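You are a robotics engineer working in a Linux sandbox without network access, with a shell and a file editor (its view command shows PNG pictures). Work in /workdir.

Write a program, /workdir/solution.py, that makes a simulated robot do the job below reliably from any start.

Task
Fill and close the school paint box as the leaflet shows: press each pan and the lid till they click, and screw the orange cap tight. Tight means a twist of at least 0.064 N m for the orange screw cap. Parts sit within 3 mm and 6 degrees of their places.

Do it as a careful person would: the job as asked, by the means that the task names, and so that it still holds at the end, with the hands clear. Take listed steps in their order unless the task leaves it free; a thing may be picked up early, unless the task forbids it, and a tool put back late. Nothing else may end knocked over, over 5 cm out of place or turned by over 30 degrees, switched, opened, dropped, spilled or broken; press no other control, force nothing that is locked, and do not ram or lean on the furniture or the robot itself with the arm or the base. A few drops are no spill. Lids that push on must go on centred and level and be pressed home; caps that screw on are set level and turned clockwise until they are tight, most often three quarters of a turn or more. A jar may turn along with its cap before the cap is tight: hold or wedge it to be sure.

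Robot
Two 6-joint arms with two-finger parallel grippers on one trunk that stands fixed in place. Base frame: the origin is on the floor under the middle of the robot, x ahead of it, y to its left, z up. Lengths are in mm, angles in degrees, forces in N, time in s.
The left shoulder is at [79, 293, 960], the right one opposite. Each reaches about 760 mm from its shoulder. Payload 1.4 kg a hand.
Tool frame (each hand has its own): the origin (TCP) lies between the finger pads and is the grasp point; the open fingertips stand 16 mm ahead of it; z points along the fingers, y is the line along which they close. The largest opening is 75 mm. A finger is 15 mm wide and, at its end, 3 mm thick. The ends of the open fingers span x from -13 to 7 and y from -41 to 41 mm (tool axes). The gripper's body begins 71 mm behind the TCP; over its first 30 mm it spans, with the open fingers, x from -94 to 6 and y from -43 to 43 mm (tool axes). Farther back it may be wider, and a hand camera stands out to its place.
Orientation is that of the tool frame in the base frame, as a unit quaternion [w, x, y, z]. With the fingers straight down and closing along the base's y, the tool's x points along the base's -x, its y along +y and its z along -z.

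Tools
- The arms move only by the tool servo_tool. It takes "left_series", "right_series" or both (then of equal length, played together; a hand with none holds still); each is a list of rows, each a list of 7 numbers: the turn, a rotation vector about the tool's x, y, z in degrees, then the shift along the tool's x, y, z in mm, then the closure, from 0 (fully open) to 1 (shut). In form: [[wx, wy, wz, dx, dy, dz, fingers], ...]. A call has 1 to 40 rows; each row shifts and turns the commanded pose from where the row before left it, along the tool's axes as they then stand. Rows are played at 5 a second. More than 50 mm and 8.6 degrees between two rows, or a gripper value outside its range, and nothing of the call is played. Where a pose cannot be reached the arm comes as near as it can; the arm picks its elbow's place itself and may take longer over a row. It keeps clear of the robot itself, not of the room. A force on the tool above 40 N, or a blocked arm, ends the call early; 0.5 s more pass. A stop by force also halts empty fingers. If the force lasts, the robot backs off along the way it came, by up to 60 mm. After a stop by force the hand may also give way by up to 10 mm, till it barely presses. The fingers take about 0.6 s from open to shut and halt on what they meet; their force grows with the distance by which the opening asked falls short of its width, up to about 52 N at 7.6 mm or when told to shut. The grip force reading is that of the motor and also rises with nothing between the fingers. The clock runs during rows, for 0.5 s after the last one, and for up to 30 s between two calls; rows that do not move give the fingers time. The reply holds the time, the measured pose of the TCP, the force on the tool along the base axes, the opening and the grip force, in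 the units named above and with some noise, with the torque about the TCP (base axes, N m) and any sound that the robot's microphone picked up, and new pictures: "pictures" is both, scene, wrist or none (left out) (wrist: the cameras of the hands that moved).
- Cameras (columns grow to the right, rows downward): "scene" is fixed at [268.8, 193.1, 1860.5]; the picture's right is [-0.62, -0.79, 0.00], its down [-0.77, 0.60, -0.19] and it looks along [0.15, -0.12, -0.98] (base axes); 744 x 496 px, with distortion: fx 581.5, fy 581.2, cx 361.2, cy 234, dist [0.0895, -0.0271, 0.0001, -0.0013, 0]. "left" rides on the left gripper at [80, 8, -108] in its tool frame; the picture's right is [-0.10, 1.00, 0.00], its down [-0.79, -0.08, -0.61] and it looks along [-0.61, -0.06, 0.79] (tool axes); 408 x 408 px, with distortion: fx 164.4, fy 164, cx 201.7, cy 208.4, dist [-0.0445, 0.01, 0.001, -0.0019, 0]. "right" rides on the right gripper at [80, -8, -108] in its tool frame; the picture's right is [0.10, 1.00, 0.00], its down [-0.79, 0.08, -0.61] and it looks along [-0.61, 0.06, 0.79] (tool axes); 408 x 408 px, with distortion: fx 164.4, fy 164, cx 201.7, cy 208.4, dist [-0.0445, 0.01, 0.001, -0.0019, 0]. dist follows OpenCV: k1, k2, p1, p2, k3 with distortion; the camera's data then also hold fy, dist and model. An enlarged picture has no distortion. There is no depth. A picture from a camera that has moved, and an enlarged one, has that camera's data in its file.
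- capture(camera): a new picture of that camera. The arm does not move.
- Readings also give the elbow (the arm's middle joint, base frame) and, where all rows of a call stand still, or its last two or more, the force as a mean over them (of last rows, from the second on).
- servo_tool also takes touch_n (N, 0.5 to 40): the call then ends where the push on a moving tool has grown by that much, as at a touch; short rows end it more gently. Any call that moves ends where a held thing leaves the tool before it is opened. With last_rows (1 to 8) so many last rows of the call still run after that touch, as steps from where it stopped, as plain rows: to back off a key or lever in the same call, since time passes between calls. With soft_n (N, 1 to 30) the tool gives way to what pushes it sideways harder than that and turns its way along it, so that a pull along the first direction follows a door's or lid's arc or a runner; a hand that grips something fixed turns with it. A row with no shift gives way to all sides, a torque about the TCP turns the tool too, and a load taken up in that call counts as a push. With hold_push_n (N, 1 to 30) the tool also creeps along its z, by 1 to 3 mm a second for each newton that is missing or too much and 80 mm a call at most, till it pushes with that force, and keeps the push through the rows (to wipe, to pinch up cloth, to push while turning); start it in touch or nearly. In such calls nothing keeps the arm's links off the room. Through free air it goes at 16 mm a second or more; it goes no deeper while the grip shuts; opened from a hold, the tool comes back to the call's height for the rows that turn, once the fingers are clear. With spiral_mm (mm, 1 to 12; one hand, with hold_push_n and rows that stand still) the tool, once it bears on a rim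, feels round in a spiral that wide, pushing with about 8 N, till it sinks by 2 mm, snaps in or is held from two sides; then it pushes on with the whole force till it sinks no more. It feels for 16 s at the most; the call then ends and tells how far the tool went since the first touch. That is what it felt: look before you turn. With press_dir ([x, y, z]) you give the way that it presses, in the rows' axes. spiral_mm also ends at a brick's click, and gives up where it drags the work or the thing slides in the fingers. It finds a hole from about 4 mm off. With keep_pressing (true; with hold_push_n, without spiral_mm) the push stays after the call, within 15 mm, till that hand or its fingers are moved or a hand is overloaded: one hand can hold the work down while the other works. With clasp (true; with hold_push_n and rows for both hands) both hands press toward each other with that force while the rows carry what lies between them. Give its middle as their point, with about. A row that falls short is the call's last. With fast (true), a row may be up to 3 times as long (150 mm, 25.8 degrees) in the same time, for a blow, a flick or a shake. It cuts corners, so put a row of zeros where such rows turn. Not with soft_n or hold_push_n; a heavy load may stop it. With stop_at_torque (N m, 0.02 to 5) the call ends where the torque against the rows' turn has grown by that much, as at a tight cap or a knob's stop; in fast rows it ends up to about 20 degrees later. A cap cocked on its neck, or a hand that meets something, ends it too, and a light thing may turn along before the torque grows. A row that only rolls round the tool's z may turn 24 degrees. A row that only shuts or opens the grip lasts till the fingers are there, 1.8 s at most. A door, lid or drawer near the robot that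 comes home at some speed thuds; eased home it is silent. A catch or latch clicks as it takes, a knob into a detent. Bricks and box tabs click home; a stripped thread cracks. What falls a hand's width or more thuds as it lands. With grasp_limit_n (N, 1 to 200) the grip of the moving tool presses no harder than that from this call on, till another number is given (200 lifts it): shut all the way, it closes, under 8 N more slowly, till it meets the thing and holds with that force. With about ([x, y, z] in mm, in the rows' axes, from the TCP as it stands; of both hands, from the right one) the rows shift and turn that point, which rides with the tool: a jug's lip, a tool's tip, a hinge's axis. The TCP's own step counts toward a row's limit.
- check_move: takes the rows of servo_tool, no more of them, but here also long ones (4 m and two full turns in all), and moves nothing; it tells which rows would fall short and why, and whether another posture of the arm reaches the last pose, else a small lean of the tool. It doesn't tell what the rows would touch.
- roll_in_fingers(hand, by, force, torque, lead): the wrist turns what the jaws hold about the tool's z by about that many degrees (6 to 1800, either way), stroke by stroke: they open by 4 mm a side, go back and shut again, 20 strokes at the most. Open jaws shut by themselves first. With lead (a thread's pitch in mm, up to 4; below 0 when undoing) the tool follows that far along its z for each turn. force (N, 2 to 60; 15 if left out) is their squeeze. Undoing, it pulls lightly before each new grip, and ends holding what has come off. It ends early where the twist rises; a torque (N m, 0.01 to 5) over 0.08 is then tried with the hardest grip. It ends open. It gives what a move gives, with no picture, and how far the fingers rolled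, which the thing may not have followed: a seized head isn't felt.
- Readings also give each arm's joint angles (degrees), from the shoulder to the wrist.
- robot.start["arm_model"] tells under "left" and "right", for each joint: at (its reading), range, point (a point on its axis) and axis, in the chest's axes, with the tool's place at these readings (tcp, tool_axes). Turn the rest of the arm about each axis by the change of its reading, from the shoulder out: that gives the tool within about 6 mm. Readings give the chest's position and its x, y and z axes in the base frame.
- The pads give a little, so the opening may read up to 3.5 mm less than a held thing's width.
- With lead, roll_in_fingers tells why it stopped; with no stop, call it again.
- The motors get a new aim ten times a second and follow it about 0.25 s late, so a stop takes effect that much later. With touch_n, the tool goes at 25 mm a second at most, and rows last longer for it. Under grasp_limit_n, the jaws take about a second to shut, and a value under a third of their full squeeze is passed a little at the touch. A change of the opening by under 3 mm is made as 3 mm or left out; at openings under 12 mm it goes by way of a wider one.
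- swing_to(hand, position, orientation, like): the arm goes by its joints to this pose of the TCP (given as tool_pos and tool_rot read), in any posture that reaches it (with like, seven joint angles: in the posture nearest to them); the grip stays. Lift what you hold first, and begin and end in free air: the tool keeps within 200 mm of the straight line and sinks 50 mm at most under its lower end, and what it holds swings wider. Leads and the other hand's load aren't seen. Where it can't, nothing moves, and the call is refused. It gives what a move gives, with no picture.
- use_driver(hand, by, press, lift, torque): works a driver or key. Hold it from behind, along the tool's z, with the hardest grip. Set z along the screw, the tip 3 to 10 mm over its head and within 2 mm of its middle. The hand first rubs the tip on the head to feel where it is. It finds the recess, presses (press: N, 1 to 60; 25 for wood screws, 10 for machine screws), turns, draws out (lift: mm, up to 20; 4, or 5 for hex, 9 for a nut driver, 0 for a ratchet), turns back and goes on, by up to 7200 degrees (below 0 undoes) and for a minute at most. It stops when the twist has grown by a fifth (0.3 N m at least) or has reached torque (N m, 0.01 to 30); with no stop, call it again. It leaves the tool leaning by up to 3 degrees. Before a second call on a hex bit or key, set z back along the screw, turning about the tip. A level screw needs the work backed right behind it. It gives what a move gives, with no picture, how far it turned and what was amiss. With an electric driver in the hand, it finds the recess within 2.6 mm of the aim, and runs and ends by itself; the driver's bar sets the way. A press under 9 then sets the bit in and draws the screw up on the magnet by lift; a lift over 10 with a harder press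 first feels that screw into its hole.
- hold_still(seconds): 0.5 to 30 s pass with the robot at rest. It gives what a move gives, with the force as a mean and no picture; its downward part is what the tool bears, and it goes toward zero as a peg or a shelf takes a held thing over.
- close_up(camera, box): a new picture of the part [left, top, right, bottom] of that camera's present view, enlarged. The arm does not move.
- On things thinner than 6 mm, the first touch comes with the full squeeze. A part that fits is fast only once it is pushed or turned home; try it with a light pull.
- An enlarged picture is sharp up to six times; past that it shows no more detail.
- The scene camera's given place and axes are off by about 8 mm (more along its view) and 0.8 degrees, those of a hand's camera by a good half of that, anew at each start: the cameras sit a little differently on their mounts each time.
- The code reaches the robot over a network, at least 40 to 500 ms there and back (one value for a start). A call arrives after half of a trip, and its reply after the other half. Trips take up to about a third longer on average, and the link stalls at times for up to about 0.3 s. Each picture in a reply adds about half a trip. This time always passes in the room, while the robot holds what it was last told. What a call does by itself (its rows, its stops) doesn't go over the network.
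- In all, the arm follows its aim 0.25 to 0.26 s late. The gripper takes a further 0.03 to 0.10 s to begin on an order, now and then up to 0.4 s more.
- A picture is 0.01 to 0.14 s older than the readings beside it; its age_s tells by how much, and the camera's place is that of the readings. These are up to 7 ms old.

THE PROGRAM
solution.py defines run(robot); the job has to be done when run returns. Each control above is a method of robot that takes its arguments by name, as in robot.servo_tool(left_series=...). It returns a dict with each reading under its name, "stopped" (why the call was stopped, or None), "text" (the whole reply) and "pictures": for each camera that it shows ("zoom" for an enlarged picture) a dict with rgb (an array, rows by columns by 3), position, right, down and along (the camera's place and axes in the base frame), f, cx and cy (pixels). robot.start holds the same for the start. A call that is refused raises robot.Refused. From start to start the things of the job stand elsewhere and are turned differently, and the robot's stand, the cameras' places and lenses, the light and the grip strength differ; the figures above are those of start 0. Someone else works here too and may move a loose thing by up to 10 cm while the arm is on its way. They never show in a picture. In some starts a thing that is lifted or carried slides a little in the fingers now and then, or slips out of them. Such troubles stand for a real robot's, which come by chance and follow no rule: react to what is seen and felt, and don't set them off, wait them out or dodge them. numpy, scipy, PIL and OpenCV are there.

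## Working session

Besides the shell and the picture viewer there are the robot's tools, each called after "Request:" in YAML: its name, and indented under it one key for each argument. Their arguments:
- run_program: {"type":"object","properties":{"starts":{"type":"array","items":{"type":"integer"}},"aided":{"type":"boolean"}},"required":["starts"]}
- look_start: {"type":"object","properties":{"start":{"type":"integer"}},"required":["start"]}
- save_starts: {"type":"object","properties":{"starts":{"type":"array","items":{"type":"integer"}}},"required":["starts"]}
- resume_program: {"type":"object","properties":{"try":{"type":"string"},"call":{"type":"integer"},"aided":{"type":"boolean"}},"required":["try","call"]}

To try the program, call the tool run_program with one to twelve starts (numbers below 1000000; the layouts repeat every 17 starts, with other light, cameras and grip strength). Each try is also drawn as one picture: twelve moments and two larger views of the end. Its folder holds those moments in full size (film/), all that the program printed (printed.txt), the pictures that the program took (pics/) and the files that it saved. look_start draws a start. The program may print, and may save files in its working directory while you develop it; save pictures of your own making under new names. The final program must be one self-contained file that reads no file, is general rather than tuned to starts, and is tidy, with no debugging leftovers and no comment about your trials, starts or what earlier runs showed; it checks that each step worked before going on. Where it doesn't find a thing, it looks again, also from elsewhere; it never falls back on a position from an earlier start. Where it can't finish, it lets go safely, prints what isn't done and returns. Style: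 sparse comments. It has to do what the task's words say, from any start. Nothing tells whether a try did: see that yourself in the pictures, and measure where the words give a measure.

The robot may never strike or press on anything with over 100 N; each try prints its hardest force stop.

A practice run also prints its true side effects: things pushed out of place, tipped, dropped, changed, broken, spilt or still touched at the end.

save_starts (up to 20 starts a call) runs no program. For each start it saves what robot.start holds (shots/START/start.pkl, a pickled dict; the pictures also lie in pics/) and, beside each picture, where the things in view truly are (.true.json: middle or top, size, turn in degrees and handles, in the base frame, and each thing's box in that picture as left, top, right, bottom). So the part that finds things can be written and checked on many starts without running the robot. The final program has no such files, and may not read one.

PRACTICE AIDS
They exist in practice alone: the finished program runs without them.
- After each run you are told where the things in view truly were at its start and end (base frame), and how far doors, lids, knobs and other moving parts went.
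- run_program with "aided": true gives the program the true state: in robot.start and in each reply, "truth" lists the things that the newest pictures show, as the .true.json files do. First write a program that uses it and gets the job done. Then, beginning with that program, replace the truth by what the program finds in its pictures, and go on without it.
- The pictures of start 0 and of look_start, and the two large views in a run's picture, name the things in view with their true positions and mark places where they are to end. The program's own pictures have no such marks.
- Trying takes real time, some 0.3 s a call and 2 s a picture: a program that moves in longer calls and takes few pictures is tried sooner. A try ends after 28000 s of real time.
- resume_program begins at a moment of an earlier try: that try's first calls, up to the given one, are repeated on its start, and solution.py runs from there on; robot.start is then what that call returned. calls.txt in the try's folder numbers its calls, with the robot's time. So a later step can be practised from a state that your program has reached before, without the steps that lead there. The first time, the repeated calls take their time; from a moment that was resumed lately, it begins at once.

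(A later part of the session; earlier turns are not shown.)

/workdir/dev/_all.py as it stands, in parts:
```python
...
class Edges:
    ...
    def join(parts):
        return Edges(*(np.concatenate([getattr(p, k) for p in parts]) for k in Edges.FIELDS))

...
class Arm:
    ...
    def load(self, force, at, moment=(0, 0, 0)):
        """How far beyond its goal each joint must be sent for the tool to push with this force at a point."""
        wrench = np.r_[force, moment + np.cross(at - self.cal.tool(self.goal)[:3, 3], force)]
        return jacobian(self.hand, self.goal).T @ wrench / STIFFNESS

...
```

```bash
cd /workdir && cat src/40_shapes.py src/45_search.py src/50_arm.py
```

```text
# ---------------------------------------------------------------- the parts' shapes

class Solid:
    """A convex piece with rounded edges. Each edge point lies between two faces, with normals a and b."""

    sign, creased = 0, True

    def outline(self, eye):
        """The fields of Edges, and which of them are in sight, for eyes of shape (..., 3)."""
        sight = unit(eye[..., None, :] - self.base)
        a, b = (sight * self.a).sum(-1), (sight * self.b).sum(-1)
        ridge = unit(self.a + self.b)
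        rim = a * b < 0
        out = unit(np.cross(self.along, sight))
        out *= np.sign((out * ridge).sum(-1, keepdims=True) + 1e-9)
        radius = np.broadcast_to(self.radius, len(self.base))
        points = self.base + radius[:, None] * np.where(rim[..., None], out, ridge)
        blur = np.where(rim, 0.12, 0.12 + 0.25 * radius)
        crease = (np.minimum(a, b) > 0.3) & self.creased
        return points, np.broadcast_to(self.along, points.shape), out, 0 * a + self.sign, blur, rim | crease

    def crossing(self, eye, way, axes):
        first, last = ((self.centre + side * (self.half - 0.3) - eye)[..., axes] / way[..., axes] for side in (-1, 1))
        return np.minimum(first, last).max(-1), np.maximum(first, last).min(-1)


class Block(Solid):
    def __init__(self, size, radius, height=0.0, step=2.5):
        self.half, self.radius, self.centre = np.divide(size, 2), radius, height * Z
        rows = []
        for i, sa, sb in itertools.product(range(3), (-1, 1), (-1, 1)):
            along, a, b = np.roll(np.eye(3), -i, 0) * [[1], [sa], [sb]]
            n = round(2 * (self.half[i] - radius) / step)
            rows += [(self.centre + (a + b + along * (2 * k + 1 - n) / n) * (self.half - radius), along, a, b)
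                     for k in range(n)]
        self.base, self.along, self.a, self.b = np.swapaxes(rows, 0, 1)

    def hides(self, eye, points):
        enter, leave = self.crossing(eye, points - eye + 1e-9, [0, 1, 2])
        return (enter < leave) & (enter < 1)


class Drum(Solid):
    def __init__(self, width, length, radius, height=0.0, step=2.5):
        self.half, self.radius, self.centre = np.array([width, width, length]) / 2, radius, height * Z
        n = round(np.pi * width / step)
        self.a = np.tile(rot(Z, np.arange(n) * 2 * np.pi / n) @ X, (2, 1))
        self.b = np.repeat([Z, -Z], n, 0)
        self.base, self.along = self.centre + (self.a + self.b) * (self.half - radius), np.cross(Z, self.a)
        n = round(length / step)
        self.levels = np.tile((2 * np.arange(n) + 1 - n) / n * (length / 2 - radius), 2)

    def outline(self, eye):
        toward = unit(eye * (1, 1, 0))[..., None, :]
        lean = np.minimum(self.half[0] / norm(eye[..., :2]), 1)[..., None, None]
        sides = np.repeat([-1, 1], len(self.levels) // 2)[:, None]
        out = lean * toward + np.sqrt(1 - lean ** 2) * sides * np.cross(Z, toward)
        points = self.centre + out * self.half[0] + self.levels[:, None] * Z
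        steep = np.broadcast_to((norm(unit(eye)[..., :2]) > 0.3)[..., None], points.shape[:-1])
        flanks = points, np.broadcast_to(Z, points.shape), out, np.zeros(steep.shape), np.full(steep.shape, 0.25), steep
        return [np.concatenate(pair, eye.ndim - 1) for pair in zip(super().outline(eye), flanks)]

    def hides(self, eye, points):
        way = points - eye + 1e-9
        enter, leave = self.crossing(eye, way, [2])
        square = (way[..., :2] ** 2).sum(-1)
        nearest = -(eye * way)[..., :2].sum(-1) / square
        depth = ((self.half[0] - 0.3) ** 2 - ((eye + nearest[..., None] * way)[..., :2] ** 2).sum(-1)) / square
        chord = np.sqrt(np.maximum(depth, 0))
        enter, leave = np.maximum(enter, nearest - chord), np.minimum(leave, nearest + chord)
        return (enter < leave) & (enter < 1)


class Mouth:
    """The rim of a round opening in a face that looks up (side 1) or down (-1)."""

    def __init__(self, width, height, side, step=2.5):
        n = round(np.pi * width / step)
        self.out, self.side = rot(Z, np.arange(n) * 2 * np.pi / n) @ X, side
        self.points = height * Z + self.out * width / 2

    def outline(self, eye):
        seen = unit(eye[..., None, :] - self.points)[..., 2] * self.side > 0.25
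        points, along, out = (np.broadcast_to(v, seen.shape + (3,)) for v in (self.points, np.cross(Z, self.out), self.out))
        return points, along, out, np.full(seen.shape, -1), np.full(seen.shape, 0.15), seen

    @staticmethod
    def hides(eye, points):
        return np.zeros(points.shape[:-1], bool)


class Shape:
    """A part made of pieces, about the middle of its bounding box. turns leave it looking the same."""

    def __init__(self, name, size, pieces, turns):
        self.name, self.half, self.pieces, self.turns = name, np.divide(size, 2), pieces, np.array(turns)
        self.corners = corners(-self.half, self.half)

    def outline(self, eye):
        parts = []
        for piece in self.pieces:
            *fields, seen = piece.outline(eye)
            for other in self.pieces:
                if other is not piece:
                    seen = seen & ~other.hides(eye[..., None, :], fields[0])
            parts.append((*fields, seen))
        return [np.concatenate(field, eye.ndim - 1) for field in zip(*parts)]

    def edges(self, view, place):
        *fields, seen = self.outline((view.eye - place[:3, 3]) @ place[:3, :3])
        return Edges(*fields)[seen]

    def hides(self, place, eye, points):
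        start, ends = (eye - place[:3, 3]) @ place[:3, :3], (points - place[:3, 3]) @ place[:3, :3]
        return np.any([piece.hides(start, ends) for piece in self.pieces], 0)


class Pan(Shape):
    """A white body with a cake of paint on top. The rim around the cake is brighter than what borders on it."""

    def __init__(self, p):
        body, cake = Block((p[0], p[1], p[2]), p[3], (p[2] - 15) / 2,2.37), Block((p[4],p[5],p[6]), p[7], p[2]-7.5+p[6]/2,2.31)
        upper, foot = body.a[:, 2] + body.b[:, 2] > 0, cake.a[:, 2] + cake.b[:, 2] < 0
        body.sign, body.creased, cake.creased = upper * 1, ~upper, False
        cake.base[foot] += (cake.a + cake.b)[foot] * cake.radius
        cake.radius = cake.radius * ~foot
        super().__init__("pan", (22, 32, 15), [body, cake], spins(2))

    def outline(self, eye):
        points, along, out, sign, blur, seen = super().outline(eye)
        body, eye = self.pieces[0], eye[..., None, :]
        beside = points + 0.6 * out
        on_rim = body.hides(eye, eye + 2 * (beside - eye)) & (np.arange(seen.shape[-1]) >= len(body.base))
        return points, along, out, np.where(on_rim, -1, sign), blur, seen


def spins(n):
    return list(rot(Z, np.arange(n) * 2 * np.pi / n))


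ANY_WAY_UP = spins(2) + [turn @ rot(X, np.pi) for turn in spins(2)]


# ---------------------------------------------------------------- finding a part's pose

def turned_up(ups, step):
    """Orientations that bring each of these directions of a part to the top, at every yaw."""
    axis = np.cross(ups, Z) + 1e-6 * X
    upright = Rotation.from_rotvec(unit(axis) * np.arccos(np.clip(ups[:, 2:], -1, 1))).as_matrix()
    return (rot(Z, np.arange(0, 360, step) * DEG)[:, None] @ upright).reshape(-1, 3, 3)


def sphere(n):
    k = np.arange(n) + 0.5
    z = 1 - 2 * k / n
    return np.c_[np.sqrt(1 - z * z) * np.cos(2.39996 * k), np.sqrt(1 - z * z) * np.sin(2.39996 * k), z]


def angle_between(a, b, turns):
    """The least angle from orientations a to b, for a part that these turns leave unchanged."""
    trace = np.einsum("...ij,kij->...k", a, b @ turns)
    return np.arccos(np.clip((trace.max(-1) - 1) / 2, -1, 1))


def distinct(orientations, turns, apart, most=None):
    kept, left = [], np.arange(len(orientations))
    while len(left) and len(kept) != most:
        kept.append(left[0])
        left = left[angle_between(orientations[left], orientations[left[0]], turns) > apart]
    return np.array(kept)


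class Patch:
    """How clearly edges of each direction show in a view around a point, as seen straight along the ray to it."""

    CELL, SIZE, WAYS = 0.75, 112, 8

    def __init__(self, view, point):
        self.eye, self.point = view.eye, point
        self.ahead, self.distance = unit(point - view.eye), norm(point - view.eye)
        first = unit(np.cross(view.cam[:3, 1], self.ahead))
        self.axes = np.array([first, np.cross(self.ahead, first)])
        half = self.CELL * self.SIZE / 2
        uv = view.pixels(point + grid((-half, -half), (half, half), 0, self.CELL)[..., :2] @ self.axes)[0]
        blur = max(0.35 * self.CELL * view.f / self.distance, 0.1)
        rgb = view.sample(cv2.GaussianBlur(view.rgb, (0, 0), blur), uv)
        self.seen = cv2.erode((view.sample(view.clear, uv) > 0.99).astype(np.float32), np.ones((3, 3)))
        slopes = np.gradient(rgb, axis=(0, 1))
        whole = np.sqrt((slopes[0] ** 2 + slopes[1] ** 2).sum(-1)) + 1e-6
        floor = 3 * np.median(whole[self.seen > 0]) if self.seen.any() else 1
        self.maps = []
        for angle in np.arange(self.WAYS) * np.pi / self.WAYS:
            across = norm(np.cos(angle) * slopes[0] + np.sin(angle) * slopes[1])
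            clear = (across ** 2 / (across ** 2 + floor ** 2) * (across / whole) ** 8).astype(np.float32)
            clear = cv2.GaussianBlur(cv2.dilate(clear, np.ones((3, 3))), (0, 0), 1)
            self.maps.append((clear - 0.3) * self.seen)
        self.maps = np.array(self.maps).ravel()

    def scan(self, sketch, orientations, reach):
        """For each orientation the best score within reach, and the sideways shift that gives it."""
        points, along, _, _, _, seen = sketch.outline((self.eye - self.point) @ orientations)
        frames = np.swapaxes(orientations, 1, 2) @ np.c_[self.axes.T, self.ahead]
        order = np.argsort(~seen, 1, kind="stable")[:, :seen.sum(1).max()]
        points, along = (np.take_along_axis(v, order[..., None], 1) @ frames for v in (points, along))
        seen = np.take_along_axis(seen, order, 1) * norm(along[..., :2])
        cells = points[..., :2] / (1 + points[..., 2:] / self.distance) / self.CELL + self.SIZE / 2
        ways = np.round(np.arctan2(along[..., 0], -along[..., 1]) / np.pi * self.WAYS).astype(int) % self.WAYS
        steps = np.arange(-(reach // 1.5), reach // 1.5 + 1).astype(int) * 2
        shifts = np.array([s for s in itertools.product(steps, steps) if norm(s) * self.CELL <= reach])
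        index = (ways * self.SIZE ** 2 + cells.round() @ (self.SIZE, 1)).astype(np.int32)
        weights = seen.astype(np.float32)
        scores = np.array([(self.maps.take(index + s, mode="clip") * weights).sum(1) for s in shifts @ (self.SIZE, 1)])
        return scores.max(0), shifts[scores.argmax(0)] * self.CELL @ self.axes


# ---------------------------------------------------------------- one arm

STIFFNESS = np.array([80e3, 80e3, 80e3, 10e3, 10e3, 10e3])  # N mm per radian
JOINT_LOW, JOINT_HIGH = np.array([[-100, -25, 25, -76, -75, -113], [100, 100, 160, 76, 75, 113]]) * DEG
STRETCH = 505.0


def camera_pose(pic):
    axes = Rotation.from_matrix(np.transpose([pic["right"], pic["down"], pic["along"]]))
    return pose(axes.as_matrix(), pic["position"])


def between(a, b, shares):
    step, shares = gap(a, b), np.asarray(shares)[:, None]
    return pose(Rotation.from_rotvec(shares * step[3:]).as_matrix() @ a[:3, :3], a[:3, 3] + shares * step[:3])


class Arm:
    """Moves and looks with one arm. Poses given to it are true ones, in the box's frame."""

    def __init__(self, robot, hand, box):
        self.robot, self.hand = robot, hand
        self.note(robot.start)
        self.aim, self.asked = self.read, self.opening
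        self.goal, self.trim = self.q, np.zeros(6)
        self.cal = Calibration(hand, box, inv(self.read) @ camera_pose(robot.start["pictures"][hand]))

    def note(self, reply):
        w, x, y, z = reply[self.hand + "_tool_rot"]
        self.read = pose(Rotation.from_quat([x, y, z, w]).as_matrix(), reply[self.hand + "_tool_pos"])
        self.q = joints(self.hand, self.read)[0]
        self.opening = reply[self.hand + "_gripper_width"]
        self.reply = reply

    @property
    def tool(self):
        return self.cal.tool(self.q)

    def room(self, tool):
        """Joint readings for tool poses, and the margin to the arm's limits (mm or degrees; below 0: out of reach)."""
        q, stretch = self.cal.joints(tool)
        return q, np.minimum(np.minimum(q - JOINT_LOW, JOINT_HIGH - q).min(-1) / DEG, STRETCH - stretch)

    def play(self, qs, opening=None, **options):
        """Runs through these joint commands, one a row. Returns why the run was stopped, or None."""
        self.asked = self.asked if opening is None else opening
        closure, aims, last = float(np.clip(1 - self.asked / OPEN, 0, 1)), [], self.aim
        for aim in chain(self.hand, np.asarray(qs))[0]:
            step = gap(last, aim)
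            n = int(max(norm(step[:3]) / 48, norm(step[3:]) / (8.4 * DEG))) + 1
            aims += list(between(last, aim, np.arange(1, n + 1) / n))
            last = aim
        self.heard = ""
        for first in range(0, len(aims), 40):
            part = np.array(aims[first:first + 40])
            steps = inv(np.r_[[self.aim], part[:-1]]) @ part
            rows = np.c_[log(steps) / DEG, steps[:, :3, 3], np.full(len(part), closure)].round(5)
            self.note(self.robot.servo_tool(**{self.hand + "_series": rows.tolist()}, **options))
            self.aim = part[-1]
            self.heard += self.reply["text"]
            if self.reply["stopped"]:
                self.aim, self.goal, self.trim = self.read, self.q, np.zeros(6)
                return self.reply["stopped"]
        return None

    def follow(self, qs, opening=None, rest=1, **options):
        self.goal = qs[-1]
        return self.play(np.r_[qs, [qs[-1]] * rest].reshape(-1, 6) + self.trim if rest else qs + self.trim,
                         opening, **options)

    def line(self, start, end, pace):
        step = gap(start, end)
        n = int(max(norm(step[:3]) / pace, norm(step[3:]) / (7 * DEG))) + 1
        return self.cal.joints(between(start, end, np.arange(1, n + 1) / n))[0]

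    def slide(self, *tools, pace=20, **options):
        """Goes straight from pose to pose, by pace mm a row."""
        stops = (self.cal.tool(self.goal),) + tools
        return self.follow(np.concatenate([self.line(a, b, pace) for a, b in zip(stops, stops[1:])]), **options)

    def settle(self, within=0.7, tries=3):
        """Makes up for what the soft joints fall short of their goal."""
        for _ in range(tries):
            miss = gap(self.tool, self.cal.tool(self.goal))
            if norm(miss[:3]) < within and norm(miss[3:]) < 0.8 * DEG:
                break
            self.trim = self.trim + 0.8 * (self.goal - self.q)
            self.follow([self.goal])

    def load(self, force, at, moment=(0, 0, 0)):
        """How far beyond its goal each joint must be sent for the tool to push with this force at a point."""
        wrench = np.r_[force, moment + np.cross(at - self.cal.tool(self.goal)[:3, 3], force)]
        return jacobian(self.hand, self.goal).T @ wrench / STIFFNESS

    def grip(self, opening, rows=1, **options):
        return self.play([joints(self.hand, self.aim)[0]] * rows, opening, **options)

    def look(self, points=None, margin=0.0):
        """An enlarged picture that holds the points, or the whole view."""
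        lens, box = self.robot.start["pictures"][self.hand], np.array([0, 0, 408, 408])
        if points is not None:
            local = apply(inv(self.cal.camera(self.q)), np.reshape(points, (-1, 3)))
            depth = np.maximum(local[:, 2:], 20)
            flat = np.clip(local[:, :2] / depth, -1.5, 1.5)
            uv = flat * (1 + lens["dist"][0] * (flat ** 2).sum(1, keepdims=True)) * lens["f"] + (lens["cx"], lens["cy"])
            pad = margin * lens["f"] / depth * (1 + (flat ** 2).sum(1, keepdims=True))
            low, high = np.clip((uv - pad).min(0), 0, 408), np.clip((uv + pad).max(0), 0, 408)
            half = np.clip((high - low).max() / 2, 34, 204)
            middle = np.clip((low + high) / 2, half, 408 - half)
            box = np.r_[middle - half, middle + half]
        pic = self.robot.close_up(camera=self.hand, box=[int(b) for b in box])["pictures"]["zoom"]
        q = joints(self.hand, camera_pose(pic) @ inv(self.cal.seat))[0]
        view = View(pic, self.cal.camera(q))
        view.q, view.arm, view.tool, view.opening = q, self, self.cal.tool(q), self.opening
        view.block_fingers(view.tool, self.opening)
        return view

    def travel(self, tool, terrain, carried=None, opening=None, above=35.0, **options):
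        """Goes by the joints to a pose in free air, raising the shoulder to stay above everything on the way."""
        end = self.cal.joints(tool)[0]
        rough = self.cal.tool(self.goal + np.linspace(0, 1, 30)[:, None] * (end - self.goal))
        steps = gap(rough[:-1], rough[1:])
        n = int(np.maximum(norm(steps[:, :3]) / 40, norm(steps[:, 3:]) / (8 * DEG)).sum()) + 2
        qs = self.goal + np.linspace(0, 1, n + 1)[:, None] * (end - self.goal)
        points = hand_points(max(self.asked, opening or 0))
        points = points if carried is None else np.r_[points, carried]
        swept = apply(self.cal.tool(qs), points)
        clear = terrain.clearance(swept)
        way = np.r_[0, np.cumsum(norm(np.diff(swept, axis=0)).max(1))]
        wanted = np.minimum(above, np.minimum(clear[0] + 0.5 * way, clear[-1] + 0.5 * (way[-1] - way)))
        lift = np.maximum(wanted - clear, 0)
        lift[1:-1] = np.maximum(lift, 0.6 * ndimage.maximum_filter1d(lift, 3))[1:-1]
        qs[:, 1] -= lift / np.maximum(norm(chain(self.hand, qs)[0][:, :2, 3] - arm_root(self.hand)[:2]) - 60, 120)
        self.trim = np.zeros(6)
        return self.follow(qs[1:], opening, **options)

    def vantages(self, target, distance, terrain, slant=20.0, above=25.0):
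        """Tool poses that have the target in the picture, slant degrees off the fingers' direction."""
        yaw, tilt = np.meshgrid(np.arange(-135, 136, 15), np.arange(-30, 46, 7.5))
        turns = facing(yaw.ravel(), tilt.ravel())
        spot = self.cal.seat[:3, 3] + distance * (rot(Y, -slant * DEG) @ Z)
        tools = pose(turns, target - turns @ spot)
        q, margin = self.room(tools)
        good = (margin > 0) & (terrain.clearance(apply(tools, hand_points(self.asked))) > above)
        sight = unit(target - (tools @ self.cal.seat)[:, :3, 3])
        return tools[good], sight[good], abs(q - self.goal).max(-1)[good] / DEG

    def find_fingers(self):
        """Learns the camera's seat from the open fingers in its picture."""
        mount = self.cal.mount()
        view = self.look(apply(self.tool, finger_sections(OPEN)[:, :3].reshape(-1, 3)), 6)
        view.cam, view.clear[2:-2, 2:-2] = mount, 1
        shift = carry_over(view.eye, np.zeros(3))
        outline = finger_outline(OPEN)
        fit = Fit(lambda *_: outline, [view], np.eye(4), shift @ np.diag(sigmas(5, 0.4) ** 2) @ shift.T,
                  (8, 6, 4, 3, 2, 1, 0.7, 0.5))
        if fit.share > 0.65:
            self.cal.add_mount(inv(fit.pose) @ mount, shift.T @ fit.info @ shift / 2)
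        return fit.share > 0.65

    def find_box(self, view, model, learn=True):
        """Corrects the view's camera pose by the box in it. Returns whether the box was found."""
        shift = carry_over(view.eye, np.zeros(3))
        doubt = shift @ self.cal.doubt(view.q) @ shift.T
        size = np.sqrt(np.trace(doubt[:3, :3]))
        starts = box_guesses(view, 60, 2.0) if size > 6 else [np.eye(4)]
        reaches = (10, 8, 6, 4, 2, 1, 1) if size > 2.5 else (3, 2, 1, 1)
        fits = [Fit(model, [view], start, 4 * doubt, reaches, np.eye(4)) for start in starts]
        fit = view.fit = max(fits, key=lambda f: f.support, default=None)
        if fit is None or fit.share < 0.75 or fit.support < 40:
            return False
        shift = carry_over(view.eye, fit.pose[:3, 3])
        view.cam = inv(fit.pose) @ view.cam
        if learn:
            self.cal.add_camera(view.q, view.cam, shift.T @ fit.info @ shift)
        view.tool = view.cam @ inv(self.cal.mount())
        return True
```

```bash
cd /workdir && cat dev/build.py dev/lib.py dev/xbase.py dev/x1.py dev/s1.py dev/s2.py dev/d1.py
```

```text
import glob,sys
s=''.join(open(f).read() for f in sorted(glob.glob('/workdir/src/[0-9]*.py')))
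for f in sys.argv[1:]: s+='\n\n'+open(f).read()
open('/workdir/solution.py','w').write(s); compile(s,'solution.py','exec'); print(len(s.split('\n')),'lines')
import pickle,glob,sys,time,os
sys.path.insert(0,'/workdir/dev')
from mont import *
exec(compile(''.join(open(f).read() for f in sorted(glob.glob('/workdir/src/[0-9]*.py'))),'/workdir/dev/_all.py','exec'))
open('/workdir/dev/_all.py','w').write(''.join(open(f).read() for f in sorted(glob.glob('/workdir/src/[0-9]*.py'))))
np.set_printoptions(precision=2,suppress=True,linewidth=200)
def rtool(r,h):
    q=r[h+'_tool_rot']; return pose(Rotation.from_quat([*q[1:],q[0]]).as_matrix(),r[h+'_tool_pos'])
def pcam(p):
    return pose(Rotation.from_matrix(np.array([p['right'],p['down'],p['along']]).T).as_matrix(),p['position'])
def load(p): return pickle.load(open(p,'rb'))
def draw(view,edges,scale=2,col=(255,0,0),im=None,g=.7):
    if im is None:
        im=gam(view.rgb.clip(0,255),g); im[view.clear<.5]=(im[view.clear<.5]*.7+[0,30,0]).astype('u1')
        im=cv2.resize(im,None,fx=scale,fy=scale,interpolation=cv2.INTER_CUBIC)
    if edges is not None:
      pts=edges.points if hasattr(edges,'points') else edges
      for u in view.pixels(pts)[0]:
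        if abs(u).max()<5000: cv2.circle(im,tuple((((u+.5)*scale-.5)*16).round().astype(int).tolist()),16,col,-1,cv2.LINE_AA,4)
    return im
def dg(s): return np.r_[s[:3],s[3:]/DEG]
def lview(l,block=True):
    v=View(dict(rgb=l['rgb'],f=l['f'],cx=l['centre'][0]+.5,cy=l['centre'][1]+.5),l['cam']); v.tool=l['tool']; v.opening=l['opening']; v.raw=l['rgb']
    if block: v.block_fingers(l['tool'],l['opening'])
    return v
import pickle,time
np.set_printoptions(precision=2,suppress=True,linewidth=200)
LOG=[]
def dg(s): return np.r_[s[:3],s[3:]/DEG]
def keep(v,tag,**kw):
    LOG.append(dict(tag=tag,rgb=v.pic['rgb'],f=v.f,centre=v.centre,cam=v.cam,tool=v.tool,opening=v.opening,hand=v.arm.hand,**kw)); return v
_init=View.__init__
def _i(self,pic,cam): _init(self,pic,cam); self.pic=pic
View.__init__=_i
def save(): pickle.dump(LOG,open('log.pkl','wb'))
def extra(r): return [l for l in r['text'].split('\n') if not l.startswith(('time','left_','right_','chest','left joints','right joints'))]
box_model=lambda v,T: BOX_EDGES
def boot(robot,views=((0,0),(50,-10),(-50,-10),(0,30))):
    T={t['name']:t for t in robot.start['truth']}
    O=np.array(T['paint brush']['centre'])+[75,-280,-12]
    arms={h:Arm(robot,h,pose(None,O)) for h in HANDS}
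    ter=Terrain(); ter.add(corners((-250,-600,0),(160,600,35))); ter.add(corners((155,-200,0),(260,200,150))); ter=ter.widened(10)
    def park(a): a.travel(inv(a.cal.box)@pose(facing(SIDE[a.hand]*40,10),(230,SIDE[a.hand]*500,900)),ter)
    for a in arms.values(): park(a); print(a.hand,'fingers',a.find_fingers(),dg(a.cal.values[18:]))
    for a in arms.values():
        for yaw,tilt in views:
            tools,sight,far=a.vantages(np.zeros(3),230,ter,15)
            k=np.argmin(norm(log(tools[:,:3,:3]@facing(yaw-SIDE[a.hand]*25,tilt).T)))
            a.travel(tools[k],ter)
            v=a.look(corners((-60,-110,10),(60,110,10)),5); ok=a.find_box(v,box_model); print(a.hand,ok,round(v.fit.share,2),dg(gap(np.eye(4),v.fit.pose)))
        park(a)
    return T,O,arms,ter,park
def run(robot):
    T,O,arms,ter,park=boot(robot)
    jobs=[('left',n,np.array(T[n]['centre'])-O,30) for n in('square water well','yellow dabber','green eraser') if n in T]+[('left','brush',np.array(T['paint brush']['centre'])-O,85),('left','lid',np.array([50,270,20.]),150),('left','leaflet',np.array([170,0,60.]),200)]
    jobs+=[('right',n,np.array(T[n]['centre'])-O,28) for n in T if n.split()[0] in('white','grey','black','red','yellow') and 'pan' in n]
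    last=None
    for h,n,p,rad in jobs:
        a=arms[h]
        if last and last is not a: park(last)
        last=a; used=[]
        for k in range(4):
            tools,sight,far=a.vantages(p,190 if rad<50 else 230 if rad<100 else 300,ter,20,15)
            if not len(tools): print('none',n); break
            c=sight[:,2]*1.0+far/400
            for u in used: c=c+2*np.exp(-(norm(sight-u)/.5)**2)
            i=np.argmin(c); used.append(sight[i]); a.travel(tools[i],ter)
            keep(a.look(p,rad),n,truth=T.get(n),O=O)
        keep(a.look(),'wide',O=O)
    save()
from lib import *
from d1 import groups,dims,show
import d1
def orients(turns):
    flat=turned_up(np.r_[np.eye(3),-np.eye(3)],7.5); allo=np.r_[flat,turned_up(sphere(230),13.33)]
    k=distinct(allo,turns,5*DEG); return allo[k],k<len(flat)
def search(shape,sketch,ors,flat,views,point,flips,reach=7,most=6):
    P=[Patch(v,point) for v in views]; R=[p.scan(sketch,ors,reach) for p in P]
    score=sum(r[0] for r in R)*(1+.08*flat); order=np.argsort(-score); fits=[]
    for i in order[distinct(ors[order],sketch.turns,20*DEG,most)]:
        A=np.concatenate([p.axes for p in P]+[np.eye(3)*.15]); b=np.concatenate([p.axes@r[1][i] for p,r in zip(P,R)]+[np.zeros(3)])
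        d=np.linalg.lstsq(A,b,rcond=None)[0]; sh=np.array([(r[1][i]-p.axes.T@p.axes@d)@v.cam[:3,:2] for p,r,v in zip(P,R,views)])
        for fl in flips: fits.append(Fit(shape.edges,views,pose(ors[i]@fl,point+d),sigmas(5,10),(2.5,1.5,1,.7),slack=1.5,shifts=sh))
    return sorted(fits,key=lambda f:.4*f.count-f.support)
if __name__=='__main__':
    t=time.time(); ors,flat=orients(np.array(ANY_WAY_UP)); print(len(ors),flat.sum(),time.time()-t)
    sk=Shape('s',(22,32,15),[Block((21.5,31.5,14.2),1,0,4.5)],ANY_WAY_UP); p0=[22,32,13.5,1.2,19.6,29.6,1.3,.5]; PAN=Pan(p0)
    G=groups(lambda t:'pan' in t); F={}
    for g in G:
        t=time.time(); fs=search(PAN,sk,ors,flat,g[4],np.array(g[2]['centre'])-g[3],[np.eye(3),rot(X,np.pi)]); F[id(g)]=fs[0]
        print(g[0],g[1],g[2]['tilt'],round(time.time()-t,1),[(round(f.support-.4*f.count),round(f.share,2),int(np.arccos(f.pose[2,2])/DEG)) for f in fs[:4]])
    G=[g for g in G if F[id(g)].share>.6]
    d1.init=lambda s,g:F[id(g)]
    p,F=dims(Pan,p0,G,6)
    mont(show(Pan(p),[G[0],G[3],G[5]],[F[0],F[3],F[5]]),'pics/a.png',4)
from s1 import *
ors,flat=orients(np.array(ANY_WAY_UP)); ors4,flat4=orients(np.array(spins(4))); ims=[]
def well(p):
    b,n=Block((p[0],p[0],p[1]),p[2],p[1]/2-12.5,2.37),Drum(p[3],p[4]-p[1],p[5],(p[4]+p[1])/2-12.5,2.37)
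    return Shape('well',(34,34,25),[b,n,Mouth(p[6],p[4]-12.5,1,2.4)],spins(4))
box=lambda p: Shape('b',p[:3],[Block(p[:3],p[3],0,2.37)],ANY_WAY_UP)
for key,build,p0,o,fl in (('well',well,[34,17,3,24.4,25,.3,21],ors4,flat4),('dabber',box,[36,26,18,2.5],ors,flat),('eraser',box,[40,18,15,2],ors,flat)):
    G=groups(lambda t:key in t); F={}; sh=build(p0)
    for g in G:
        t=time.time(); fs=search(sh,sh,o,fl,g[4],np.array(g[2]['centre'])-g[3],[np.eye(3)]); F[id(g)]=fs[0]
        print(g[0],g[1],g[2]['tilt'],round(time.time()-t,1),[(round(f.support-.4*f.count),round(f.share,2),int(np.arccos(f.pose[2,2])/DEG)) for f in fs[:4]])
    d1.init=lambda s,g:F[id(g)]
    p,F=dims(build,p0,G,6); ims+=show(build(p),G,F,2 if key=='well' else 1)
mont(ims,'pics/a.png',4,scale=.85)
from lib import *
def groups(prefix,sts=(11,4,2)):
    out=[]
    for st in sts:
        L=load(f'runs/008_start{st}/log.pkl'); tags=dict.fromkeys(l['tag'] for l in L if prefix(l['tag']))
        for t in tags:
            G=[l for l in L if l['tag']==t and l['f']>400]
            if len(G)>=3: out.append((st,t,G[0]['truth'],G[0]['O'],[lview(l) for l in G]))
    return out
def init(shape,g,flip=False):
    st,t,tr,O,views=g; best=None
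    for yaw in (tr['yaw'],tr['yaw']+90):
        T=pose(rot(Z,yaw*DEG)@rot(X,np.pi*(tr['tilt']>170)),np.array(tr['centre'])-O+[0,0,.5])
        f=Fit(shape.edges,views,T,sigmas(4,5),(5,4,3,2,1,.7,.7),slack=1.2)
        if best is None or f.support>best.support: best=f
    return best
def dims(build,p,G,iters=5,sd=1.):
    p=np.array(p,float); fits=[init(build(p),g) for g in G]
    for it in range(iters):
        H=np.eye(len(p))/sd**2; b=np.zeros(len(p)); sh=build(p); alt=[build(p+1e-3*e) for e in np.eye(len(p))]
        for i,g in enumerate(G):
            views=g[4]; f=fits[i]=Fit(sh.edges,views,fits[i].pose,sigmas(4,5),(1,.7),slack=1.5,shifts=fits[i].shifts)
            if f.share<.45: continue
            As=[];M=[];S=[];W=[]
            for k,v in enumerate(views):
                eye=(v.eye-f.pose[:3,3])@f.pose[:3,:3]; P,al,out,sg,bl,seen=sh.outline(eye); T=f.seen_by(v,k)
                e=Edges(P,al,out,sg,bl)[seen].placed(T); fd=find_steps(v,e,.8)
                idx=np.array([np.argmin(norm(e.points-x)) for x in fd[0].points],int)
                miss,sl,noise=f.linearise(v,k,P[seen][idx],fd)
                dP=np.array([(a.outline(eye)[0]-P)[seen][idx]@T[:3,:3].T/1e-3 for a in alt])
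                As.append(np.einsum('pnk,nk->np',dP,sl[:,:3])); M.append(miss); S.append(sl); W.append(fd[3]**2/(fd[3]**2+(3.5*v.grain)**2)/(1+(miss/noise/2)**2)**2/noise**2/8)
            A,M,S,W=map(np.concatenate,(As,M,S,W)); Hs=S.T*W@S+np.diag([1e-3]*6+[2]*(S.shape[1]-6)); C=S.T*W@A
            H+=A.T*W@A-C.T@np.linalg.solve(Hs,C); b+=A.T@(W*M)
        p=p+np.linalg.solve(H,b)
    print('p',p,'sd',np.sqrt(np.diag(np.linalg.inv(H))))
    for g,f in zip(G,fits): print('  ',g[0],g[1],round(f.share,2),f.pose[:3,3]+g[3]-g[2]['centre'],'z',f.pose[2,3].round(2),'tilt',(np.arccos(f.pose[2,2])/DEG).round(1),abs(f.shifts).max().round(2),[round(v.grain,1) for v in g[4]][:1])
    return p,fits
def show(sh,G,fits,n=3):
    return [draw(v,sh.edges(v,f.pose).placed(f.seen_by(v,k)),1) for g,f in list(zip(G,fits))[:n] for k,v in enumerate(g[4])]
if __name__=='__main__':
    G=[g for g in groups(lambda t:'pan' in t) if g[2]['tilt']==0]
    p,F=dims(Pan,[22,32,13,1.2,19.6,29.6,1.6,.6,.5],G,8)
    mont(show(Pan(p),[G[3],G[5],G[7]],[F[3],F[5],F[7]]),'pics/a.png',4)
```

View /workdir/start0/pics/000_scene.png

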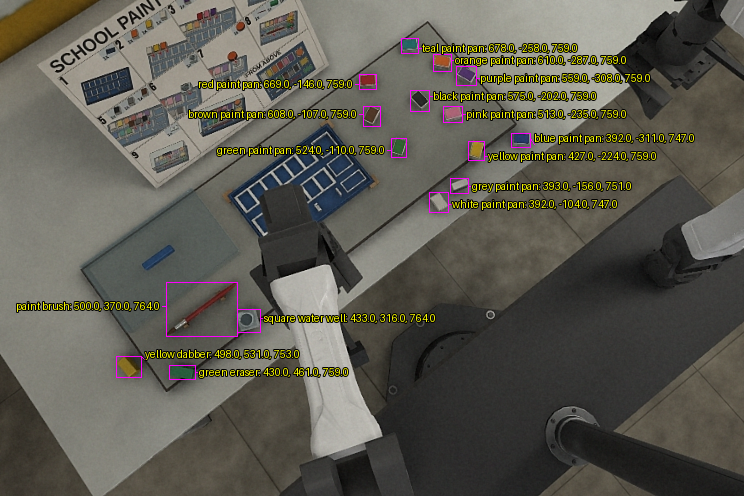

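```bash
cd /workdir && cat dev/mont.py; ls shots/0 shots/0/pics; cat shots/0/pics/*scene.true.json | head -c 2500; python - <<'E'
import json,glob
for s in range(17):
    T=json.load(open(glob.glob(f'/workdir/shots/{s}/pics/*scene.true.json')[0]))
    T=T if isinstance(T,list) else T.get('things',T)
    if s==0: print(type(T))
    try:
        b=[t for t in T if t['name']=='paint brush'][0]; import numpy as np
        O=np.array(b['centre'])+[75,-280,-12]
        print(s,O, ' | '.join(f"{t['name'].replace('paint ','').split()[0][:3] if 'pan' in t['name'] else t['name'].split()[-1]} {int(t['centre'][0]-O[0])},{int(t['centre'][1]-O[1])},{int(t['centre'][2]-O[2])}"+(f" t{t['tilt']}" if t['tilt']>2 else '') for t in T if t['name']!='paint brush'))
    except Exception as e: print(s,e)
E
```

```text
import sys,pickle,numpy as np,cv2
from PIL import Image
def mont(ims,out,cols=4,labels=None,scale=1):
    ims=[np.ascontiguousarray(i) for i in ims]
    if scale!=1: ims=[cv2.resize(i,None,fx=scale,fy=scale,interpolation=cv2.INTER_CUBIC if scale>1 else cv2.INTER_AREA) for i in ims]
    h=max(i.shape[0] for i in ims); w=max(i.shape[1] for i in ims)
    rows=(len(ims)+cols-1)//cols
    M=np.zeros((rows*h,cols*w,3),np.uint8)
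    for k,i in enumerate(ims):
        i=i.copy()
        if labels: cv2.putText(i,str(labels[k]),(3,14),0,.5,(255,255,0),1,cv2.LINE_AA)
        M[k//cols*h:k//cols*h+i.shape[0],k%cols*w:k%cols*w+i.shape[1]]=i
    Image.fromarray(M).save(out)
def gam(i,g=.7): return (255*(i/255.)**g).astype(np.uint8)
shots/0:
pics
start.pkl

shots/0/pics:
000_left.json
000_left.png
000_left.true.json
000_right.json
000_right.png
000_right.true.json
000_scene.json
000_scene.png
000_scene.true.json
{"time_s": 0.0, "things": [{"name": "paint brush", "centre": [500.0, 370.0, 764.0], "size": [152.0, 9.0, 9.0], "yaw": -90.0, "tilt": 10, "foot_top_z": [759.0, 770.0], "box": [166, 282, 237, 336]}, {"name": "yellow dabber", "centre": [498.0, 531.0, 753.0], "size": [36.0, 26.0, 18.0], "yaw": 6.0, "tilt": 90, "foot_top_z": [740.0, 766.0], "box": [116, 356, 141, 377]}, {"name": "green eraser", "centre": [430.0, 461.0, 759.0], "size": [40.0, 18.0, 15.0], "yaw": 41.0, "tilt": 0, "foot_top_z": [752.0, 767.0], "box": [169, 365, 195, 379]}, {"name": "square water well", "centre": [433.0, 316.0, 764.0], "size": [34.0, 34.0, 25.0], "yaw": 68.0, "tilt": 0, "foot_top_z": [752.0, 777.0], "box": [237, 309, 260, 332]}, {"name": "white paint pan", "centre": [392.0, -104.0, 747.0], "size": [22.0, 32.0, 15.0], "yaw": 85.0, "tilt": 0, "foot_top_z": [740.0, 755.0], "box": [429, 192, 448, 212]}, {"name": "yellow paint pan", "centre": [427.0, -224.0, 759.0], "size": [22.0, 32.0, 15.0], "yaw": -144.0, "tilt": 0, "foot_top_z": [752.0, 767.0], "box": [468, 141, 484, 160]}, {"name": "orange paint pan", "centre": [610.0, -287.0, 759.0], "size": [22.0, 32.0, 15.0], "yaw": 130.0, "tilt": 0, "foot_top_z": [752.0, 767.0], "box": [433, 54, 451, 71]}, {"name": "red paint pan", "centre": [669.0, -146.0, 759.0], "size": [22.0, 32.0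, 15.0], "yaw": -32.0, "tilt": 0, "foot_top_z": [752.0, 767.0], "box": [359, 74, 376, 89]}, {"name": "pink paint pan", "centre": [513.0, -235.0, 759.0], "size": [22.0, 32.0, 15.0], "yaw": -23.0, "tilt": 0, "foot_top_z": [752.0, 767.0], "box": [443, 106, 462, 122]}, {"name": "purple paint pan", "centre": [559.0, -308.0, 759.0], "size": [22.0, 32.0, 15.0], "yaw": 111.0, "tilt": 0, "foot_top_z": [752.0, 767.0], "box": [456, 66, 476, 85]}, {"name": "blue paint pan", "centre": [392.0, -311.0, 747.0], "size": [22.0, 32.0, 15.0], "yaw": -42.0, "tilt": 0, "foot_top_z": [740.0, 755.0], "box": [511, 133, 530, 147]}, {"name": "teal paint pan", "centre": [678.0, -258.0, 759.0], "size": [22.0, 32.0, 15.0], "yaw": 148.0, "tilt": 0, "foot_top_z": [752.0, 767.0], "box": [401, 38, 418, 53]}, {"name": "green paint pan", "centre": [524.0, -110.0, 759.0], "size": [22.0, 32.0, 15.0], "yaw": 35.0, "tilt": 0, "foot_top_z": [752.0, 767.0], "box": [391, 138, 406, 157]}, {"name": "brown paint pan", "centre": [608.0, -107.0, 759.0], "size": [22.0, 32.0, 15.0], "yaw": 25.0, "tilt": 0, "foot_top_z": [752.0, 767.0], "box": [363, 106, 380, 126]}, {"name": "grey paint pan", "centre": [393.0, -156<class 'list'>
0 [575.  90. 752.] dabber -77,441,1 t90 | eraser -145,371,7 | well -142,226,12 | whi -183,-194,-5 | yel -148,-314,7 | ora 35,-377,7 | red 94,-236,7 | pin -62,-325,7 | pur -16,-398,7 | blu -183,-401,-5 | tea 103,-348,7 | gre -51,-200,7 | bro 33,-197,7 | gre -182,-246,-1 t90 | bla 0,-292,7
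1 [526. 140. 752.] dabber -127,430,3 t32 | eraser -151,-3,7 | well -136,267,12 | whi -35,-412,7 | yel -91,-184,7 | ora 69,-249,7 | red 55,-409,7 | pin 101,-410,7 | pur -179,-295,-5 | blu -83,-266,7 | tea -29,-208,7 | gre -179,-397,-1 t90 | bro 24,-197,7 | gre 14,-318,7 | bla -185,-221,-5
2 [576.  40. 752.] dabber -77,407,9 | eraser -152,318,7 | well -132,219,12 | whi -11,-413,7 | yel 95,-253,7 | ora 73,-427,2 t30 | red 72,-185,7 | pin 94,-363,7 | pur -138,-294,7 | blu -135,-212,7 | tea 3,-334,7 | gre -185,-348,-5 | bro -70,-264,7 | gre -188,-251,-5 | bla -127,-422,4 t37
3 [576. -10. 752.] dabber -174,302,2 t29 | eraser -93,433,2 t19 | well 120,57,12 | whi 6,-178,7 | yel -17,-269,7 | ora 67,-376,7 | red -147,-187,7 | pin -177,-313,-5 | pur 54,-204,7 | blu 54,-275,7 | tea 105,-302,7 | gre -100,-217,7 | bro -57,-256,7 | gre -153,-366,7 | bla -51,-179,7
4 [476. -10. 752.] dabber -79,439,1 t90 | eraser -13,215,7 | well -217,223,0 t180 | whi -145,-269,7 | yel -99,-272,7 | ora 11,-326,7 | red 35,-258,7 | pin -188,-400,-5 | pur -110,-179,7 | blu 13,-193,7 | tea -8,-413,7 | gre -164,-353,4 t52 | bro 85,-414,7 | gre -55,-192,7 | bla -173,-182,-5
5 [426.  90. 752.] dabber -132,137,9 | eraser -119,63,7 | well -175,200,6 t23 | whi -188,-233,-5 | yel -63,-326,7 | ora 71,-189,7 | red -16,-185,7 | pin 8,-313,7 | pur 74,-253,7 | blu -189,-290,-5 | tea -85,-413,7 | gre -142,-274,7 | bro -185,-345,-5 | gre -120,-341,7 | bla -24,-380,7
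6 [576.  90. 752.] dabber -150,424,6 t26 | eraser -116,135,7 | well -115,282,12 | whi -51,-382,7 | yel -110,-389,7 | ora 73,-331,7 | red 10,-176,7 | pin -53,-240,7 | pur -4,-308,7 | blu 3,-228,7 | tea -154,-325,7 | gre -94,-186,7 | bro 86,-192,7 | gre 74,-256,7 | bla -152,-247,7
7 [525.  90. 752.] dabber 7,184,9 | eraser -134,410,7 | well -175,176,6 t25 | whi -128,-438,-1 t90 | yel -63,-362,7 | ora -137,-210,7 | red 21,-198,7 | pin -42,-304,7 | pur 69,-299,7 | blu -59,-215,7 | tea 39,-345,7 | gre 17,-290,7 | bro -15,-398,7 | gre -151,-300,7 | bla -185,-354,-5
8 [525.  40. 752.] dabber -121,424,6 t27 | eraser -148,197,7 | well -118,48,12 | whi 11,-386,7 | yel -170,-301,-5 | ora 73,-283,7 | red -15,-185,7 | pin 98,-375,7 | pur 3,-260,7 | blu -93,-286,7 | tea 32,-306,7 | gre -182,-241,-5 | bro 83,-219,7 | gre -174,-386,-5 | bla -115,-202,7
9 [526. -10. 752.] dabber -142,401,9 | eraser 54,167,7 | well -145,299,12 | whi -8,-411,7 | yel -174,-178,-5 | ora 81,-262,7 | red -175,-405,-5 | pin 47,-340,7 | pur -80,-206,7 | blu -89,-316,7 | tea -5,-360,7 | gre 21,-244,7 | bro 99,-186,7 | gre -28,-255,7 | bla -188,-320,-5
10 [526. 140. 752.] dabber -164,403,6 t31 | eraser -161,269,6 t32 | well -138,-21,12 | whi -28,-410,7 | yel 33,-275,7 | ora 105,-195,7 | red -179,-296,-5 | pin 64,-400,7 | pur 76,-317,7 | blu -178,-175,-5 | tea 30,-330,7 | gre -68,-179,7 | bro 2,-200,7 | gre -49,-336,7 | bla -155,-358,7
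11 [575.  90. 752.] dabber -164,354,6 t28 | eraser -149,236,7 | well -104,167,12 | whi 94,-455,-5 t180 | yel -67,-307,7 | ora -67,-382,7 | red -165,-244,2 t34 | pin 77,-318,7 | pur -69,-212,7 | blu -18,-192,7 | tea -177,-397,-1 t90 | gre -181,-193,-5 | bro 27,-230,7 | gre 11,-330,7 | bla -148,-322,7
12 [575.  90. 752.] dabber -92,435,3 t22 | eraser -126,350,7 | well -222,-69,5 t137 | whi 76,-273,7 | yel -188,-378,-5 | ora -117,-175,7 | red -185,-181,-5 | pin -77,-320,7 | pur -18,-270,7 | blu -42,-205,7 | tea 19,-383,7 | gre -144,-316,7 | bro 47,-204,7 | gre -93,-261,7 | bla 89,-372,7
13 [526. -60. 752.] dabber -154,400,9 | eraser -148,215,7 | well 115,102,12 | whi -142,-267,7 | yel -184,-191,-5 | ora 72,-217,7 | red -25,-396,7 | pin 63,-426,3 t36 | pur -176,-392,-5 | blu 19,-317,7 | tea 71,-282,7 | gre 58,-373,7 | bro -75,-178,7 | gre -147,-322,7 | bla -42,-311,7
14 [575.  40. 752.] dabber -133,422,6 t39 | eraser -133,255,7 | well -202,343,0 t180 | whi 96,-287,7 | yel -174,-257,-1 t90 | ora -179,-315,-1 t90 | red 53,-413,7 | pin -38,-321,7 | pur -186,-383,-5 | blu 44,-310,7 | tea 74,-234,7 | gre -33,-179,7 | bro 5,-426,2 t27 | gre 18,-196,7 | bla -113,-295,7
15 [426. -10. 752.] dabber -134,386,9 | eraser -153,176,7 | well -154,117,12 | whi -166,-398,3 t34 | yel -63,-319,7 | ora 95,-227,7 | red -64,-263,7 | pin 65,-414,7 | pur -82,-386,7 | blu 48,-242,7 | tea 104,-309,7 | gre -148,-264,7 | bro 28,-177,7 | gre 29,-359,7 | bla -172,-339,-5
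16 [475.  90. 752.] dabber -171,372,4 t20 | eraser -125,433,2 t18 | well -114,238,12 | whi -52,-330,7 | yel 103,-360,7 | ora -10,-179,7 | red -137,-176,7 | pin 2,-327,7 | pur -74,-190,7 | blu -181,-389,-5 | tea 55,-388,7 | gre 102,-421,5 t38 | bro 40,-198,7 | gre -94,-408,7 | bla -152,-336,7
```

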